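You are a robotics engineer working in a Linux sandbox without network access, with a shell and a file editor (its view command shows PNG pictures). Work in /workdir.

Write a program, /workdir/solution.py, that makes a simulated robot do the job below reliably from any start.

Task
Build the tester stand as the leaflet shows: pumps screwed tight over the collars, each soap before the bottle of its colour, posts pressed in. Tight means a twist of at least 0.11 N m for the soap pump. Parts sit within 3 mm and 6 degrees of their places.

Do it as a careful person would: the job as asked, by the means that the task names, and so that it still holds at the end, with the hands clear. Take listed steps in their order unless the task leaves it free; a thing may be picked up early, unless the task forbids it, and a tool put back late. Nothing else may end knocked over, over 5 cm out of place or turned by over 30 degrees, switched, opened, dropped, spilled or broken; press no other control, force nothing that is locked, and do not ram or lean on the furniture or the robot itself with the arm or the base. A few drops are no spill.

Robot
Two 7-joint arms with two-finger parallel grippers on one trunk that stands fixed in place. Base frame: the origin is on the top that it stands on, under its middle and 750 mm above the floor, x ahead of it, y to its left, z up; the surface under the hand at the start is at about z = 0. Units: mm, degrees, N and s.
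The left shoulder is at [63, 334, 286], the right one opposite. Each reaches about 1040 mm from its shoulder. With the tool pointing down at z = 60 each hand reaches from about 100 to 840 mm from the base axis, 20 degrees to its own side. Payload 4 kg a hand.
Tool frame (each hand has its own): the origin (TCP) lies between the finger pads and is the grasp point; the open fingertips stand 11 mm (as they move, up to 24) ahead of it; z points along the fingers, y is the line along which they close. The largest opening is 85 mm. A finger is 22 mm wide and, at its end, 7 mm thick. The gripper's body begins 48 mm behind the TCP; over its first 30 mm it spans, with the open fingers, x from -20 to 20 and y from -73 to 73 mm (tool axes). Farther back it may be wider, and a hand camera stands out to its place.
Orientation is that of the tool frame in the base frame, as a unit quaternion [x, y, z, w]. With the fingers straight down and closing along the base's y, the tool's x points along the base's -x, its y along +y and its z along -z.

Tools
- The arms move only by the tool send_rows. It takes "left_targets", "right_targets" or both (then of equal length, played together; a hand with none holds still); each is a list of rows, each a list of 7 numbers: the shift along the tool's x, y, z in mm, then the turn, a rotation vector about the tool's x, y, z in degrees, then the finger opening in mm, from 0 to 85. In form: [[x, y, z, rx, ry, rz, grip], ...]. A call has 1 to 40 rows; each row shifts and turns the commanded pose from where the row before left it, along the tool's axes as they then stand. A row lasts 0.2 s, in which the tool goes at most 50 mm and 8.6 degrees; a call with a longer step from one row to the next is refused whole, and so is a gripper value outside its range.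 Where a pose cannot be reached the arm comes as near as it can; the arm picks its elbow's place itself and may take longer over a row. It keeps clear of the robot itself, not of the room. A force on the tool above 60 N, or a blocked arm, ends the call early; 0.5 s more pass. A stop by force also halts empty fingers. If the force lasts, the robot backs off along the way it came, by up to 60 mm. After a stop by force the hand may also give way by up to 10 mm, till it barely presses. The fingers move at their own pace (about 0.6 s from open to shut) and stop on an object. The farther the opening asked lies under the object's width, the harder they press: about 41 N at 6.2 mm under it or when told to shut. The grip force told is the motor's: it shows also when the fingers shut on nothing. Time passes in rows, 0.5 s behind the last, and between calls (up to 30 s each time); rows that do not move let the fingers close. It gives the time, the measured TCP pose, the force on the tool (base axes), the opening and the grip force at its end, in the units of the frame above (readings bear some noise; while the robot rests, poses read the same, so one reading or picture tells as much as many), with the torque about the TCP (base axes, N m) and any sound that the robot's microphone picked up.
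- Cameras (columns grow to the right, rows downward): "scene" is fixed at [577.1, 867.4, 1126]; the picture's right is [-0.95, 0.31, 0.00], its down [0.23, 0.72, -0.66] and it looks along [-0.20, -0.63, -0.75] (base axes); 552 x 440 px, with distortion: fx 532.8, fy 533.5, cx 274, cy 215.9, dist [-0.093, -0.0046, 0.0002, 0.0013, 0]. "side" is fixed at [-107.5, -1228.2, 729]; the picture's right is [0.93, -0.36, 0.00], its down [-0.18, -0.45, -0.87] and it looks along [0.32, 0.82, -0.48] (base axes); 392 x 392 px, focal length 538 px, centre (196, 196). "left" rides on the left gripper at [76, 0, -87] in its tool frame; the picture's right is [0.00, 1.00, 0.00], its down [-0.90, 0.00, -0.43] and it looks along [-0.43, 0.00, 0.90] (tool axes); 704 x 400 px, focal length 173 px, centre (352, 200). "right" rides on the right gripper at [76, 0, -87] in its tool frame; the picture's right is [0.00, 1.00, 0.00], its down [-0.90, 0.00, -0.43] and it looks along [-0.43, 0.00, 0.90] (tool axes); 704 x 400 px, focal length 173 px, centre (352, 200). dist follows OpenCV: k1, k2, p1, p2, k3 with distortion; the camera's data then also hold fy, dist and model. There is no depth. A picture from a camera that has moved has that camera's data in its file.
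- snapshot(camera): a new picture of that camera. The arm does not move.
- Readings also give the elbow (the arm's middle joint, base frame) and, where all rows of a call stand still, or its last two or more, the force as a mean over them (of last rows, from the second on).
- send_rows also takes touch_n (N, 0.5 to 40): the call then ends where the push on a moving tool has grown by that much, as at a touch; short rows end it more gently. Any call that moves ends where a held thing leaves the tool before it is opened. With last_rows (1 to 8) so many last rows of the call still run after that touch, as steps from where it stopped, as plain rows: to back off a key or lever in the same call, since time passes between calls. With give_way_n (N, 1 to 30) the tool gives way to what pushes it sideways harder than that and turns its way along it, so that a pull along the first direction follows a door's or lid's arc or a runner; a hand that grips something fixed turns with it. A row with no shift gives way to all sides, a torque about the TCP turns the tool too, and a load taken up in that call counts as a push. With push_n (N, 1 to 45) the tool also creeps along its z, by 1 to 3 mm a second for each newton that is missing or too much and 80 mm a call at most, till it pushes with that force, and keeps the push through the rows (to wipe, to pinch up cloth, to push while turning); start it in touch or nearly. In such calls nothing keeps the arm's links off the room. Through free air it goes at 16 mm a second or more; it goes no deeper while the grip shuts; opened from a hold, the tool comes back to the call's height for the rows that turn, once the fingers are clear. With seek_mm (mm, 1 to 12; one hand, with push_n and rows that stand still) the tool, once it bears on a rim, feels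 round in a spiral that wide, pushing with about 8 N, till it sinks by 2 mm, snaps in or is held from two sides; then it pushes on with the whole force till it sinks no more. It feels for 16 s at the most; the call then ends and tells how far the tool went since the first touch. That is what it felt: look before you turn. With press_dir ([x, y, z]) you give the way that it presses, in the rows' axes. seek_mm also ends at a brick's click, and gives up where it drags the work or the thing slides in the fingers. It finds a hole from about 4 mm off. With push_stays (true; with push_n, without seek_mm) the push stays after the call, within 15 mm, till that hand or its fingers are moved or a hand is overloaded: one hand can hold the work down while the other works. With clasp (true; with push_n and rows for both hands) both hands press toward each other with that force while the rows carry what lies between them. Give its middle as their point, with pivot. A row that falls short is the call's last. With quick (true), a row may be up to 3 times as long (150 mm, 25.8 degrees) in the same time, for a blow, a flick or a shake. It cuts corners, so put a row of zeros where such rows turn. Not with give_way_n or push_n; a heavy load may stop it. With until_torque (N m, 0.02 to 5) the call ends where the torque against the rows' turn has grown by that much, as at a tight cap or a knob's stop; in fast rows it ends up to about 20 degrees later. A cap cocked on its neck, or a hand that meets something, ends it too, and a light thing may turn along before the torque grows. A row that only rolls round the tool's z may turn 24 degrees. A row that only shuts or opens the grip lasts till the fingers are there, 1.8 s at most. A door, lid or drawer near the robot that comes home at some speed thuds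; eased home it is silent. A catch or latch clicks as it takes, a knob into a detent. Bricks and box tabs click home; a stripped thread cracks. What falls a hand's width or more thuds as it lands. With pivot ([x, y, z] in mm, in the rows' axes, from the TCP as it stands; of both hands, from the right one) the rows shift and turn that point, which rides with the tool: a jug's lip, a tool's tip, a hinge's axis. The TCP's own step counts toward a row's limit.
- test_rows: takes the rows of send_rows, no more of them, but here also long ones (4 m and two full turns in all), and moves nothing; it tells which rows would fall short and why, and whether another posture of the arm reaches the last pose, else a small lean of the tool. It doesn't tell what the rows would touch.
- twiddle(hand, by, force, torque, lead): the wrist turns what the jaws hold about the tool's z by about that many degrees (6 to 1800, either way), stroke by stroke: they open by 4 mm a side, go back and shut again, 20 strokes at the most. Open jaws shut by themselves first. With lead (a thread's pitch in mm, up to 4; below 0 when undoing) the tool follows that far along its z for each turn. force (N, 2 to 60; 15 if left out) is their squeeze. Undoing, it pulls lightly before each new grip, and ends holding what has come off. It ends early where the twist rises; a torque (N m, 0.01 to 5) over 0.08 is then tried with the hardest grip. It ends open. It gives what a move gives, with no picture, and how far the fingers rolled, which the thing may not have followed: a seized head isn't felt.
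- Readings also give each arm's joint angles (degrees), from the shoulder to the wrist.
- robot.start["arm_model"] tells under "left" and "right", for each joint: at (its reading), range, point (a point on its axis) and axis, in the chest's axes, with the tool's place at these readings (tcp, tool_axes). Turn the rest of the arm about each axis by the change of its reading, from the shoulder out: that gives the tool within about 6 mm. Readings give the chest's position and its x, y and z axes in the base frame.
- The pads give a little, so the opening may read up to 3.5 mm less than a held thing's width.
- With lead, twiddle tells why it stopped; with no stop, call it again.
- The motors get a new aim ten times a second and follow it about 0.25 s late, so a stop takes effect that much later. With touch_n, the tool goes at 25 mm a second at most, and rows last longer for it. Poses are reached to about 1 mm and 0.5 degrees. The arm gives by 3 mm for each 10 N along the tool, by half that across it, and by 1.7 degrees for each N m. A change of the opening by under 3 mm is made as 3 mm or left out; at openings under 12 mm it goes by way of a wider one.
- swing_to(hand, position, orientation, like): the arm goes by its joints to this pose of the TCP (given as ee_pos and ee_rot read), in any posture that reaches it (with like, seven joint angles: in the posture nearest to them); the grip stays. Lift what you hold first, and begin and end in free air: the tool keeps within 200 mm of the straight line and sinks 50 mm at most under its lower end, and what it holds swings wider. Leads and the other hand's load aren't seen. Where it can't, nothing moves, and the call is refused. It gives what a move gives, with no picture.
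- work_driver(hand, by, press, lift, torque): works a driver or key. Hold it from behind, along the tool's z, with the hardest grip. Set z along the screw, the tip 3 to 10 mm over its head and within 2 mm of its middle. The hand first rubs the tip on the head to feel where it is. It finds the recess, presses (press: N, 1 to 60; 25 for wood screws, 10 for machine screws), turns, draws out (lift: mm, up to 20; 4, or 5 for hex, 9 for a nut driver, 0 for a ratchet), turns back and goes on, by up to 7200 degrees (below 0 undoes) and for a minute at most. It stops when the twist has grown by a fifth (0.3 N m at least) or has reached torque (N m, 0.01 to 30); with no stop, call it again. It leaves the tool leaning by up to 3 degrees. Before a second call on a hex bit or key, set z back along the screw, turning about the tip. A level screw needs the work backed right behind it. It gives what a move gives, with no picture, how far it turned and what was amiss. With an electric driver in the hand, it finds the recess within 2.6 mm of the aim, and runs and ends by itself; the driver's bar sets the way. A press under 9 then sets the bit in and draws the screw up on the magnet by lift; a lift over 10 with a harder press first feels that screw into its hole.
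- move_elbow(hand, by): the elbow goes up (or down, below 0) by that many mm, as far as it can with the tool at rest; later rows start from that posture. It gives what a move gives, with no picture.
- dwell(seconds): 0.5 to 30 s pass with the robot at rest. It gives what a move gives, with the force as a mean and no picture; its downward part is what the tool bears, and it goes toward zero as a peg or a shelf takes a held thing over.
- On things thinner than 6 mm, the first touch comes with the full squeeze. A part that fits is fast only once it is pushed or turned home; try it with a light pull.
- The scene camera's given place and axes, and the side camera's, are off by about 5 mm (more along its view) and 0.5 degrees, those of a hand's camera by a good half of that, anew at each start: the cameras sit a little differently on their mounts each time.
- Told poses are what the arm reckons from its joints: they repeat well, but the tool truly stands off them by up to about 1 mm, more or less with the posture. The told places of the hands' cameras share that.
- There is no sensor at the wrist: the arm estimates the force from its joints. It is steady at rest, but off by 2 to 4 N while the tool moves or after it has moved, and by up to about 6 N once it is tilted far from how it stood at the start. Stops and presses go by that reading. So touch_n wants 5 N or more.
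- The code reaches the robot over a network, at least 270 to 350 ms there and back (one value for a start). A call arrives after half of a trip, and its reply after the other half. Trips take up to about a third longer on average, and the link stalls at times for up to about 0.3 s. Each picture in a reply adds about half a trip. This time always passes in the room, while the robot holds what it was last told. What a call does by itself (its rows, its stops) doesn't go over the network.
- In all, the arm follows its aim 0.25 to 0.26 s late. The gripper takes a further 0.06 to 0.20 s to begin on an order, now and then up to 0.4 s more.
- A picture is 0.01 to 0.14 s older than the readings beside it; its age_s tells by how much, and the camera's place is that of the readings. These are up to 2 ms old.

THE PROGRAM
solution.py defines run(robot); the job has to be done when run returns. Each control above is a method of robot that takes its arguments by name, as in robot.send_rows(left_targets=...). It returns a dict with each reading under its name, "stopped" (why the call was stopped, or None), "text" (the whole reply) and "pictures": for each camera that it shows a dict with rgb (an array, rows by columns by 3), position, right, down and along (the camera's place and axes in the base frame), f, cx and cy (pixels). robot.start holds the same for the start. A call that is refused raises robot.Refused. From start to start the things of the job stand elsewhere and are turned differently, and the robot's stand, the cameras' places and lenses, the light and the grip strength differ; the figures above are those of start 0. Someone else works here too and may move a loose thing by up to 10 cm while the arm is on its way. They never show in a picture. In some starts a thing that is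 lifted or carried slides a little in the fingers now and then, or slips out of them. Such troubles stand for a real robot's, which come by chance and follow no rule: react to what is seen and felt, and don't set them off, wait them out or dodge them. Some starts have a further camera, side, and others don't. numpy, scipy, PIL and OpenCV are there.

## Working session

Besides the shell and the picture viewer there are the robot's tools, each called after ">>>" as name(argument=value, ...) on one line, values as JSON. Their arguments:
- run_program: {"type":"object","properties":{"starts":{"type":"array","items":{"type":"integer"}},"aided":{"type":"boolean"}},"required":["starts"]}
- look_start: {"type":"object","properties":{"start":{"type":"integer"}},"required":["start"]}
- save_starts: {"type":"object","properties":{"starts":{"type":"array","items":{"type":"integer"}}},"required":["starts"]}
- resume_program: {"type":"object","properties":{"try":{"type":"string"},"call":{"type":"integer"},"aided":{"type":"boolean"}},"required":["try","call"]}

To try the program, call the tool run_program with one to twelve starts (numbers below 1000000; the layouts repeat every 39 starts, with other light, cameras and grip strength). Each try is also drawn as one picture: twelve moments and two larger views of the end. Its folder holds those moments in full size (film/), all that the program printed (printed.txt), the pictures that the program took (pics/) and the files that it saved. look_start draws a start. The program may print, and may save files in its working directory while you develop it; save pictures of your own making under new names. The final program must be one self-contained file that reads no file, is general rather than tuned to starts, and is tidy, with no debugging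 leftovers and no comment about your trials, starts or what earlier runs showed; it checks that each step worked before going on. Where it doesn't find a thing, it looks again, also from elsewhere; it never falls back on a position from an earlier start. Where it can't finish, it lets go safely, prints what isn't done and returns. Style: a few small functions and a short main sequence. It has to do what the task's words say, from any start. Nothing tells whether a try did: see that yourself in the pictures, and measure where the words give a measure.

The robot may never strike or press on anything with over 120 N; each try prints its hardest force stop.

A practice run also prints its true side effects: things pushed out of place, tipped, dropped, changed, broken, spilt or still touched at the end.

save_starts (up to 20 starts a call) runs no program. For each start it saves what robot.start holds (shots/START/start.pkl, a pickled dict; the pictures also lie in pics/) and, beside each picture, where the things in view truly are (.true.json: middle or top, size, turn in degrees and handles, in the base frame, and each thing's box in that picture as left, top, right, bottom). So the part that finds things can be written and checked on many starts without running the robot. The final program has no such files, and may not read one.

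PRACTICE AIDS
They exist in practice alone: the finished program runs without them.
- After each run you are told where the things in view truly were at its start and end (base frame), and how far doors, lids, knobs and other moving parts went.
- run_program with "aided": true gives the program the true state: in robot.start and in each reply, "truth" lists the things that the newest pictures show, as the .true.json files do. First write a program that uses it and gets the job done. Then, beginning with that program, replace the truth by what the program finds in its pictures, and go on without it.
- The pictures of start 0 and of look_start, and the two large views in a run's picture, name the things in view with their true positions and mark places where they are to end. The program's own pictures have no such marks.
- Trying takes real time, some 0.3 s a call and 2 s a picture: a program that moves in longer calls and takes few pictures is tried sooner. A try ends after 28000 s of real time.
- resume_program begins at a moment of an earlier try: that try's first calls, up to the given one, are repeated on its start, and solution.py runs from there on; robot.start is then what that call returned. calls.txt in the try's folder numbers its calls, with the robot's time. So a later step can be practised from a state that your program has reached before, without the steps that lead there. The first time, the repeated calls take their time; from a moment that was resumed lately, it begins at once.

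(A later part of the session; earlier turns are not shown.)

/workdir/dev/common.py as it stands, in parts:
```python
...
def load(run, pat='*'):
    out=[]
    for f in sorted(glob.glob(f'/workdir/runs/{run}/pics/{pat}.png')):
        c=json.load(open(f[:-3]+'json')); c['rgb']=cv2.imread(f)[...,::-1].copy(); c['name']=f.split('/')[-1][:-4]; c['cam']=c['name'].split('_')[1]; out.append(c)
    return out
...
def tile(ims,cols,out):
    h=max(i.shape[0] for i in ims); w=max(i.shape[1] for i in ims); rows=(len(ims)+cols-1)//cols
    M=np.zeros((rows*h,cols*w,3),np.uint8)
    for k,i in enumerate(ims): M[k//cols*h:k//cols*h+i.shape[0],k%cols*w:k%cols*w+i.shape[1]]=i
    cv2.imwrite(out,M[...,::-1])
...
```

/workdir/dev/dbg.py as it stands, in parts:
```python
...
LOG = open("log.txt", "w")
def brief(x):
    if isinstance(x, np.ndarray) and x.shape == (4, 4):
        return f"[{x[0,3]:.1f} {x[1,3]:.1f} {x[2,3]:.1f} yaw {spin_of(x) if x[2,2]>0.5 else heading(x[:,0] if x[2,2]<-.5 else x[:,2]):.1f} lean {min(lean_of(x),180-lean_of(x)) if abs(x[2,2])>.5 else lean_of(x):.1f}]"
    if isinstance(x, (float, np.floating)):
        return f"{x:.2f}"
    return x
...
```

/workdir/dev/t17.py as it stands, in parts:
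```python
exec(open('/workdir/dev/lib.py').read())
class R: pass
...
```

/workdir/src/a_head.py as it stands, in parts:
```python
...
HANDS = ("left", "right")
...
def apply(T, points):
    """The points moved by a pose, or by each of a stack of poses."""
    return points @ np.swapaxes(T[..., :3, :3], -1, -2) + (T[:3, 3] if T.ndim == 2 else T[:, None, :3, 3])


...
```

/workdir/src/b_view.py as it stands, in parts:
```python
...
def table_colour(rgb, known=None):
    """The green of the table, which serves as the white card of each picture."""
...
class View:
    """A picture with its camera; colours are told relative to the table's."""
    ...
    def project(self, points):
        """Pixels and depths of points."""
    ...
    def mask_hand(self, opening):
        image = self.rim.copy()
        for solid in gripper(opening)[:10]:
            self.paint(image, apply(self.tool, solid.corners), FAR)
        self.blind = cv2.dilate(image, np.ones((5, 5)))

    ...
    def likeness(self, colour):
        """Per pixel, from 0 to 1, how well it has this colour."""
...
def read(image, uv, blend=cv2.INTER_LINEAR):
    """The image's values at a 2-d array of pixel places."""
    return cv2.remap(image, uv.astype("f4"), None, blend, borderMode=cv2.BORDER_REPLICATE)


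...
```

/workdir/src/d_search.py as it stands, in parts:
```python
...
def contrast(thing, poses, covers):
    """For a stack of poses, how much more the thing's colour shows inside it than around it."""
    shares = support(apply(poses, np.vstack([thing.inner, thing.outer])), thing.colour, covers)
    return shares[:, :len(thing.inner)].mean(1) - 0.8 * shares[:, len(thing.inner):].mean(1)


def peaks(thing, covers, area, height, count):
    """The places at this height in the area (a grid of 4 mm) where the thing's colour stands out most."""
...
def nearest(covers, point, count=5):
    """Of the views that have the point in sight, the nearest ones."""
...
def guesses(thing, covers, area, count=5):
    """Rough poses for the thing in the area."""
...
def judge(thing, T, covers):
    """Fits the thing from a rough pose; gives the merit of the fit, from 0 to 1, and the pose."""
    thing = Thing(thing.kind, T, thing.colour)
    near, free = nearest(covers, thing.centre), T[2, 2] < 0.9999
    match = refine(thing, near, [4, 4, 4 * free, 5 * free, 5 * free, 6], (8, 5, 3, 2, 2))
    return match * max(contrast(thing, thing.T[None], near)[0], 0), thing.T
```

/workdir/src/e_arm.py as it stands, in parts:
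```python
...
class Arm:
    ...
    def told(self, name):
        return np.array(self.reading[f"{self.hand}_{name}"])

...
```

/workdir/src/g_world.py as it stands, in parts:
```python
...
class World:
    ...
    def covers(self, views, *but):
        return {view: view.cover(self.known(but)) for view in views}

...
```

```bash
cd /workdir; cat runs/022_start4/log.txt | cut -c1-220
```

```text
  1 l send_  [415.2 350.2 339.7 yaw -179.9 lean 0.0] w85.2 F[-0.5 -0.9  1.2] q3 76 q7 140 
  2 l swing  [415.3 349.9 339.7 yaw 3.1 lean 0.3] w85.2 F[-0.2  0.5  0.8] q3 2 q7 0 
  3 l send_  [266.7 449.8 340.0 yaw 30.3 lean 0.2] w85.2 F[0.1 1.5 1.4] q3 13 q7 -4 
  4 r send_  [316.5 -50.5 340.1 yaw 180.0 lean 0.3] w85.2 F[-1.6  0.7 -0.1] q3 0 q7 133 
  5 r swing  [317.2 -50.1 339.5 yaw 47.6 lean 0.1] w85.2 F[ 0.2 -0.4  0.6] q3 -1 q7 0 
  6 l send_  [268.7 449.9 340.4 yaw 30.3 lean 0.2] w85.2 F[0.4 0.4 0.1] q3 13 q7 -4 
  7 r send_  [267.4 -210.2 340.5 yaw 29.7 lean 0.3] w85.2 F[0.9 1.4 0.4] q3 6 q7 -2 
  8 r send_  [240.8 -264.0 337.8 yaw -71.4 lean 0.2] w85.2 F[-0.2  0.9  0.3] q3 -3 q7 -90 
  9 r look
  10 r send_  [222.7 -210.5 337.7 yaw 36.2 lean 0.3] w85.2 F[0.  0.2 0.3] q3 4 q7 -2 
  11 r look
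  12 r send_  [219.0 143.8 340.0 yaw 71.0 lean 0.3] w85.2 F[-1.   0.2  0.8] q3 -9 q7 -3 
  13 r look
  14 r send_  [143.4 16.7 337.9 yaw 158.7 lean 0.0] w85.2 F[-1.7  0.9  1.1] q3 -28 q7 78 
  15 r look
  16 r send_  [-51.7 -182.7 355.8 yaw 127.3 lean 0.1] w85.2 F[-1.4  0.6 -0.1] q3 -37 q7 40 
  17 r look
  18 r move_ {'by': 33.14936693145091} [-51.7 -182.7 355.7 yaw 127.2 lean 0.3] w85.2 F[-0.7  0.6 -0.1] q3 -22 q7 16 
  19 r send_  [269.0 -210.4 342.7 yaw 29.8 lean 0.0] w85.2 F[-0.1  0.9 -0.4] q3 17 q7 -5 
  20 l send_  [512.2 523.5 339.7 yaw 23.0 lean 0.4] w85.2 F[-0.3  0.1 -1.1] q3 12 q7 4 
  21 l look
  22 l send_  [335.9 373.7 338.4 yaw 8.9 lean 0.3] w85.2 F[ 0.3 -1.8 -0.2] q3 4 q7 -0 
  23 l look
  24 l send_  [568.7 341.1 337.0 yaw 1.5 lean 0.5] w85.2 F[-0.7 -0.2 -1.1] q3 2 q7 1 
  25 l look
  26 l send_  [549.4 193.8 338.0 yaw -15.6 lean 0.1] w85.2 F[1.1 0.4 1.3] q3 -4 q7 -1 
  27 l look
  28 l send_  [395.0 52.0 337.6 yaw -39.5 lean 0.1] w85.2 F[1.9 0.2 0.8] q3 -14 q7 -4 
  29 l look
#29 t80 c14 find base 0.66 [335.0 87.1 0.0 yaw -133.2 lean 0.0]
#29 t80 c15 find leaflet 0.62 [493.7 -68.4 0.0 yaw -44.9 lean 0.0]
#29 t80 c16 find leaflet 0.06 [1130.8 566.9 0.0 yaw -46.0 lean 0.0]
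#29 t80 c16 find rack 0.48 [614.2 253.4 0.0 yaw 45.3 lean 0.0]
#29 t80 c16 find post 0.20 [573.8 212.2 4.0 yaw 45.3 lean 0.0]
#29 t80 c16 find post 0.20 [541.3 179.6 4.0 yaw 48.6 lean 0.0]
#29 t80 c17 find foot 0.25 [142.1 -137.4 0.0 yaw 24.0 lean 0.0]
#29 t80 c17 find sign 0.25 [142.7 -138.9 5.0 yaw 24.2 lean 0.0]
#29 t80 c17 find purple carton 0.39 [690.6 519.2 0.0 yaw 47.4 lean 0.0]
#29 t80 c17 find green carton 0.47 [741.5 468.4 0.0 yaw -137.8 lean 0.0]
#29 t80 c18 find orange carton 0.51 [640.1 569.4 0.0 yaw -136.1 lean 0.0]
#29 t80 c18 find purple carton 0.37 [717.4 647.3 -0.0 yaw 48.5 lean 0.0]
#29 t80 c18 find green carton 0.29 [768.1 596.8 0.0 yaw 41.2 lean 0.0]
#29 t80 c19 find orange carton 0.45 [819.1 546.6 0.0 yaw -133.3 lean 0.0]
#29 t80 c19 find yellow bottle 0.43 [600.1 358.7 0.0 yaw -151.4 lean 0.0]
#29 t80 c20 find pink bottle 0.24 [238.7 388.6 0.0 yaw -104.2 lean 0.0]
#29 t80 c20 find teal bottle 0.33 [447.2 319.3 -0.0 yaw -159.9 lean 0.0]
#29 t80 c20 find dish 0.59 [-70.0 -199.1 0.0 yaw -55.4 lean 0.0]
#29 t80 c21 find dish 0.51 [-1.9 206.8 0.0 yaw 94.9 lean 0.0]
#29 t80 c21 find dish 0.36 [-104.0 54.8 0.0 yaw 177.3 lean 0.0]
#29 t80 c21 find holder 0.57 [111.9 -18.3 0.0 yaw -120.9 lean 0.0]
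#29 t80 c22 find yellow soap 0.73 [69.4 138.1 0.0 yaw 72.1 lean 0.0]
#29 t80 c22 find pink soap 0.70 [178.4 -246.1 0.0 yaw -176.1 lean 0.0]
#29 t80 c22 find teal soap 0.70 [149.3 192.7 0.0 yaw 76.8 lean 0.0]
#29 t80 c22 find collar 0.86 [631.3 443.2 0.0 yaw 160.6 lean 0.0]
#29 t80 c23 find collar 0.82 [371.6 346.2 -0.0 yaw 152.4 lean 0.0]
#29 t80 c23 find collar 0.81 [205.1 305.8 0.0 yaw 70.9 lean 0.0]
#29 t80 c24 find pump 0.47 [505.8 504.3 17.8 yaw -169.7 lean 79.6]
#29 t80 c26 find pump 0.52 [554.8 449.6 15.0 yaw 60.0 lean 90.4]
#29 t80 c27 find pump 0.14 [148.7 -523.5 44.2 yaw 77.4 lean 39.1]
#29 t80 c28 find leaflet 0.06 [1134.2 570.9 0.0 yaw -45.8 lean 0.0]
#29 t80 c29 find pump 0.19 [151.1 -523.1 74.6 yaw 80.7 lean 46.1]
```

View /workdir/runs/022_start4/film.png

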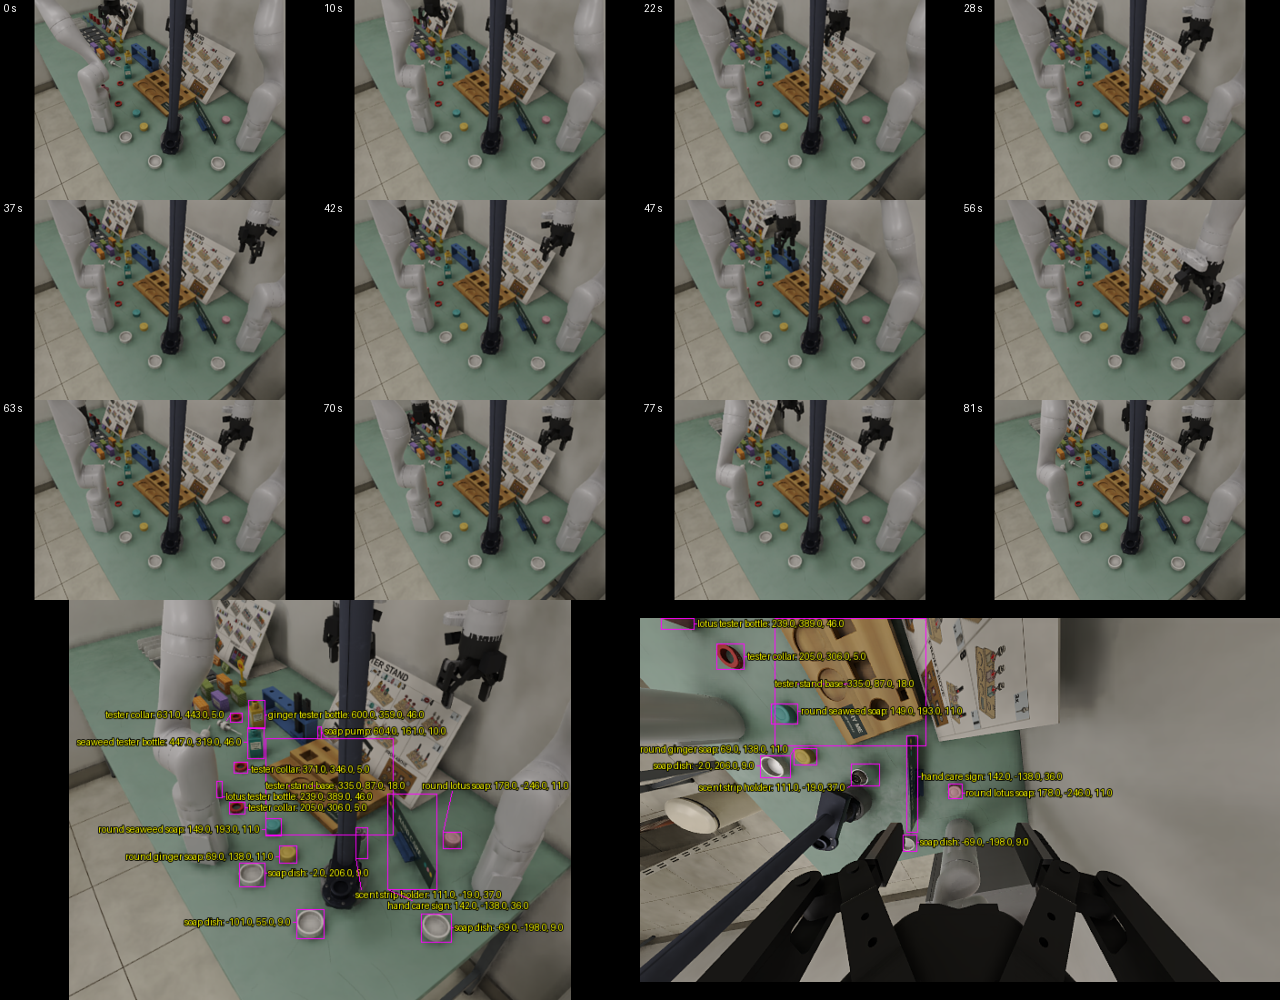

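```bash
cd /workdir; cat > dev/lib.py <<'E'
import sys,pickle,time,os; sys.path.insert(0,'/workdir/dev')
from common import *
for f in sorted(glob.glob('/workdir/src/*.py')): exec(compile(open(f).read(),f,'exec'))
np.set_printoptions(precision=1,suppress=True,linewidth=170)
exec(open('/workdir/dev/dbg.py').read().split('def brief')[1].split('CLOCK')[0].join(['def brief','']))
def note(*a): print('  .',*map(brief,a))
class Stub:
    def __init__(s,start): s.start=pickle.load(open(f'/workdir/shots/{start%39}/start.pkl','rb'))
def trace(run):
    out=[]
    with open(f'/workdir/runs/{run}/trace.pkl','rb') as f:
        while True:
            try: out.append(pickle.load(f))
            except EOFError: return out
def world_of(run,st=None,robot=None):
    st=st or pickle.load(open(f'/workdir/runs/{run}/world.pkl','rb'))
    w=World(robot or Stub(int(run.split('start')[1]))); w.table=st['table']
    for t,(k,T,c,p) in zip(w.things,st['things']): t.T,t.placed=T,p
    for a,d in zip(w.arms,st['arms']):
        a.lens,a.rest,a.white=d['lens'],d['rest'],d['white']
        if robot is None: a.T,a.opening,a.hold=d['T'],d['opening'],d['hold']; a.held=w.things[d['held']] if d['held'] is not None else None
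    if robot is None: w.active=next((a for a in w.arms if a.hand==st['active']),None)
    return w
def view_of(run,st,w):
    i=HANDS.index(st['hand']); c=load(run,f"{st['n']:03d}_{st['hand']}")[0]; a=w.arms[i]
    v=View(c,table_colour(c['rgb'],a.white)); v.arm,v.tool,v.T,v.name=a,st['arms'][i]['T'],v.told@a.lens,c['name']; v.mask_hand(round(st['arms'][i]['width']))
    return v
def at(run,n):
    st=next(s for s in trace(run) if s['n']>=n); w=world_of(run,st); return w,view_of(run,st,w)
def wire(v,bodies,S=3,crop=420,centre=None,gamma=.7):
    im=cv2.resize(v.rgb,None,fx=S,fy=S,interpolation=cv2.INTER_CUBIC); im=(255*(im/255.)**gamma).astype('u1')
    for P in bodies:
        uv,d=v.project(P)
        if d.min()<10: continue
        cv2.polylines(im,[cv2.convexHull(np.int32((uv+.5)*S*8-4))],True,(255,0,255),1,shift=3)
    c=v.project(np.array(centre,float))[0]*S; h=crop//2; x,y=int(np.clip(c[0],h,im.shape[1]-h)),int(np.clip(c[1],h,im.shape[0]-h)); im=im[y-h:y+h,x-h:x+h].copy()
    cv2.putText(im,getattr(v,'name',''),(2,12),0,.45,(255,0,0),1); return im
def bodies(ts): return [apply(u.T,s.corners) for u in ts if u.T is not None for s in u.solids]
E
ls runs/022_start4/pics | head -30 | tr '\n' ' '
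cat > dev/u1.py <<'E'
exec(open('/workdir/dev/lib.py').read())
run='022_start4'; w=world_of(run); V=[view_of(run,s,w) for s in trace(run)]
p=np.array([604,161,10.]); cov=nearest(w.covers(V),p,3)
tile([wire(v,bodies([t for t in w.things if t.kind in('rack','post','leaflet')]),centre=p,S=4,crop=400) for v in cov],3,'view/a.png')
E
python3 dev/u1.py
```

```text
000_left.json 000_left.png 000_right.json 000_right.png 000_scene.json 000_scene.png 000_side.json 000_side.png 013_right.json 013_right.png 016_right.json 016_right.png 018_right.json 018_right.png 021_right.json 021_right.png 024_right.json 024_right.png 029_left.json 029_left.png 032_left.json 032_left.png 034_left.json 034_left.png 037_left.json 037_left.png 039_left.json 039_left.png Traceback (most recent call last):
  File "/workdir/dev/u1.py", line 2, in <module>
    run='022_start4'; w=world_of(run); V=[view_of(run,s,w) for s in trace(run)]
                                          ~~~~~~~^^^^^^^^^
  File "<string>", line 25, in view_of
IndexError: list index out of range
```

View /workdir/view/a.png

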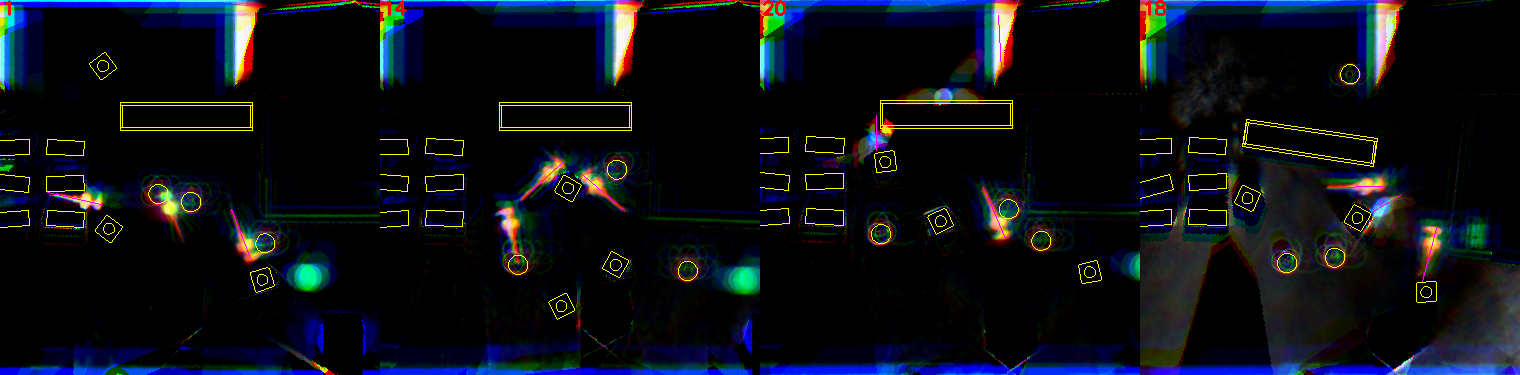

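```bash
cd /workdir; head -30 runs/022_start4/calls.txt | cut -c1-150; python3 - <<'E'
p='/workdir/dev/lib.py'; s=open(p).read()
s=s.replace('''try: out.append(pickle.load(f))''','''try: out.append(dict(pickle.load(f),k=len(out)))''')
s=s.replace('''c=load(run,f"{st['n']:03d}_{st['hand']}")[0]''','''c=load(run,sorted((os.path.basename(f)[:-4] for f in glob.glob(f'/workdir/runs/{run}/pics/*.png') if '/000_' not in f),key=lambda n:int(n.split('_')[0]))[st['k']])[0]''')
s=s.replace("v.told@a.lens,c['name']","v.told@a.lens,str(st['n'])")
open(p,'w').write(s)
E
python3 dev/u1.py
```

```text
1 1.7 s send_rows
2 9.7 s swing_to
3 12.8 s send_rows
4 14.4 s send_rows
5 22.1 s swing_to
6 24.7 s send_rows
7 27.5 s send_rows
8 36.6 s send_rows
9 36.9 s snapshot
10 41.7 s send_rows
11 42.1 s snapshot
12 46.5 s send_rows
13 46.8 s snapshot
14 51.0 s send_rows
15 51.3 s snapshot
16 55.7 s send_rows
17 56.0 s snapshot
18 58.7 s move_elbow
19 63.1 s send_rows
20 66.5 s send_rows
21 66.8 s snapshot
22 70.1 s send_rows
23 70.4 s snapshot
24 73.6 s send_rows
25 74.0 s snapshot
26 76.8 s send_rows
27 77.1 s snapshot
28 80.3 s send_rows
29 80.7 s snapshot
```

View /workdir/view/a.png

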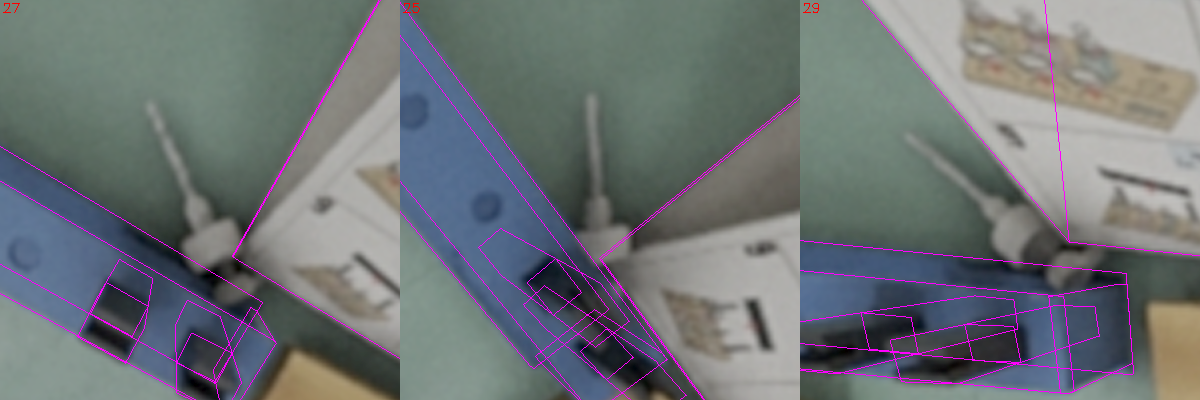

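```bash
cd /workdir; cat > dev/u2.py <<'E'
exec(open('/workdir/dev/lib.py').read())
run='022_start4'; w=world_of(run); V=[view_of(run,s,w) for s in trace(run)]
t=[t for t in w.things if t.kind=='pump'][2]
cov=w.covers(V,t)
for area in (w.area(),w.area(np.array([604,161,10.]),120)):
    print(peaks(t,cov,area,14.4,8))
    for T in guesses(t,cov,area):
        m,U=judge(t,T,cov); note(T,contrast(t,T[None],nearest(cov,T[:3,3]))[0],m,U)
t.T=U=max([judge(t,T,cov) for T in guesses(t,cov,area)],key=lambda f:f[0])[1]
ims=[]
for v in nearest(cov,t.centre,3):
    ims.append(wire(v,bodies([t]),centre=t.centre,S=4,crop=400))
for v in nearest(cov,t.centre,3):
    r=v.rgb; v.rgb=np.dstack([v.likeness('white')*255]*3).astype('u1'); ims.append(wire(v,[],centre=t.centre,S=4,crop=400)); v.rgb=r
tile(ims,3,'view/a.png')
E
python3 dev/u2.py
```

```text
[[ -64.5  338.6   14.4]
 [ 945.2  448.9   14.4]
 [-387.    16.1   14.4]
 [ 588.8  160.4   14.4]
 [ -36.2  366.8   14.4]
 [-336.1  -34.8   14.4]
 [-251.2 -119.7   14.4]
 [-208.8  194.3   14.4]]
  . [141.0 -524.7 61.9 yaw -147.0 lean 52.9] 0.62 0.21 [145.2 -523.2 58.9 yaw -147.9 lean 52.6]
  . [18.0 -378.7 86.6 yaw 28.2 lean 5.4] 0.52 0.04 [19.1 -378.5 86.8 yaw 28.3 lean 6.0]
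  . [-373.2 3.2 14.2 yaw 132.2 lean 85.2] 0.49 0.15 [-372.1 1.3 11.4 yaw 132.5 lean 85.4]
  . [-93.4 48.2 38.7 yaw -154.3 lean 57.1] 0.47 0.09 [-95.5 51.0 35.2 yaw -151.3 lean 57.7]
  . [589.5 160.8 12.7 yaw -167.0 lean 79.7] 0.46 0.39 [589.5 162.2 17.0 yaw -168.5 lean 77.8]
[[589.9 163.8  14.4]]
  . [570.8 134.3 85.5 yaw -136.5 lean 16.9] 0.46 0.04 [571.2 128.9 83.9 yaw -135.6 lean 21.9]
  . [598.5 159.1 28.4 yaw -13.7 lean 58.0] 0.44 0.40 [589.1 162.1 19.4 yaw -168.5 lean 74.9]
  . [584.5 158.7 10.9 yaw -166.2 lean 86.7] 0.41 0.38 [589.3 162.2 16.9 yaw -168.6 lean 78.2]
  . [572.8 137.5 39.5 yaw -168.9 lean 51.4] 0.40 0.07 [573.3 136.0 37.8 yaw -171.7 lean 53.9]
  . [598.4 166.0 85.5 yaw -1.4 lean 6.1] 0.37 0.04 [598.2 165.4 83.9 yaw -0.2 lean 5.9]
```

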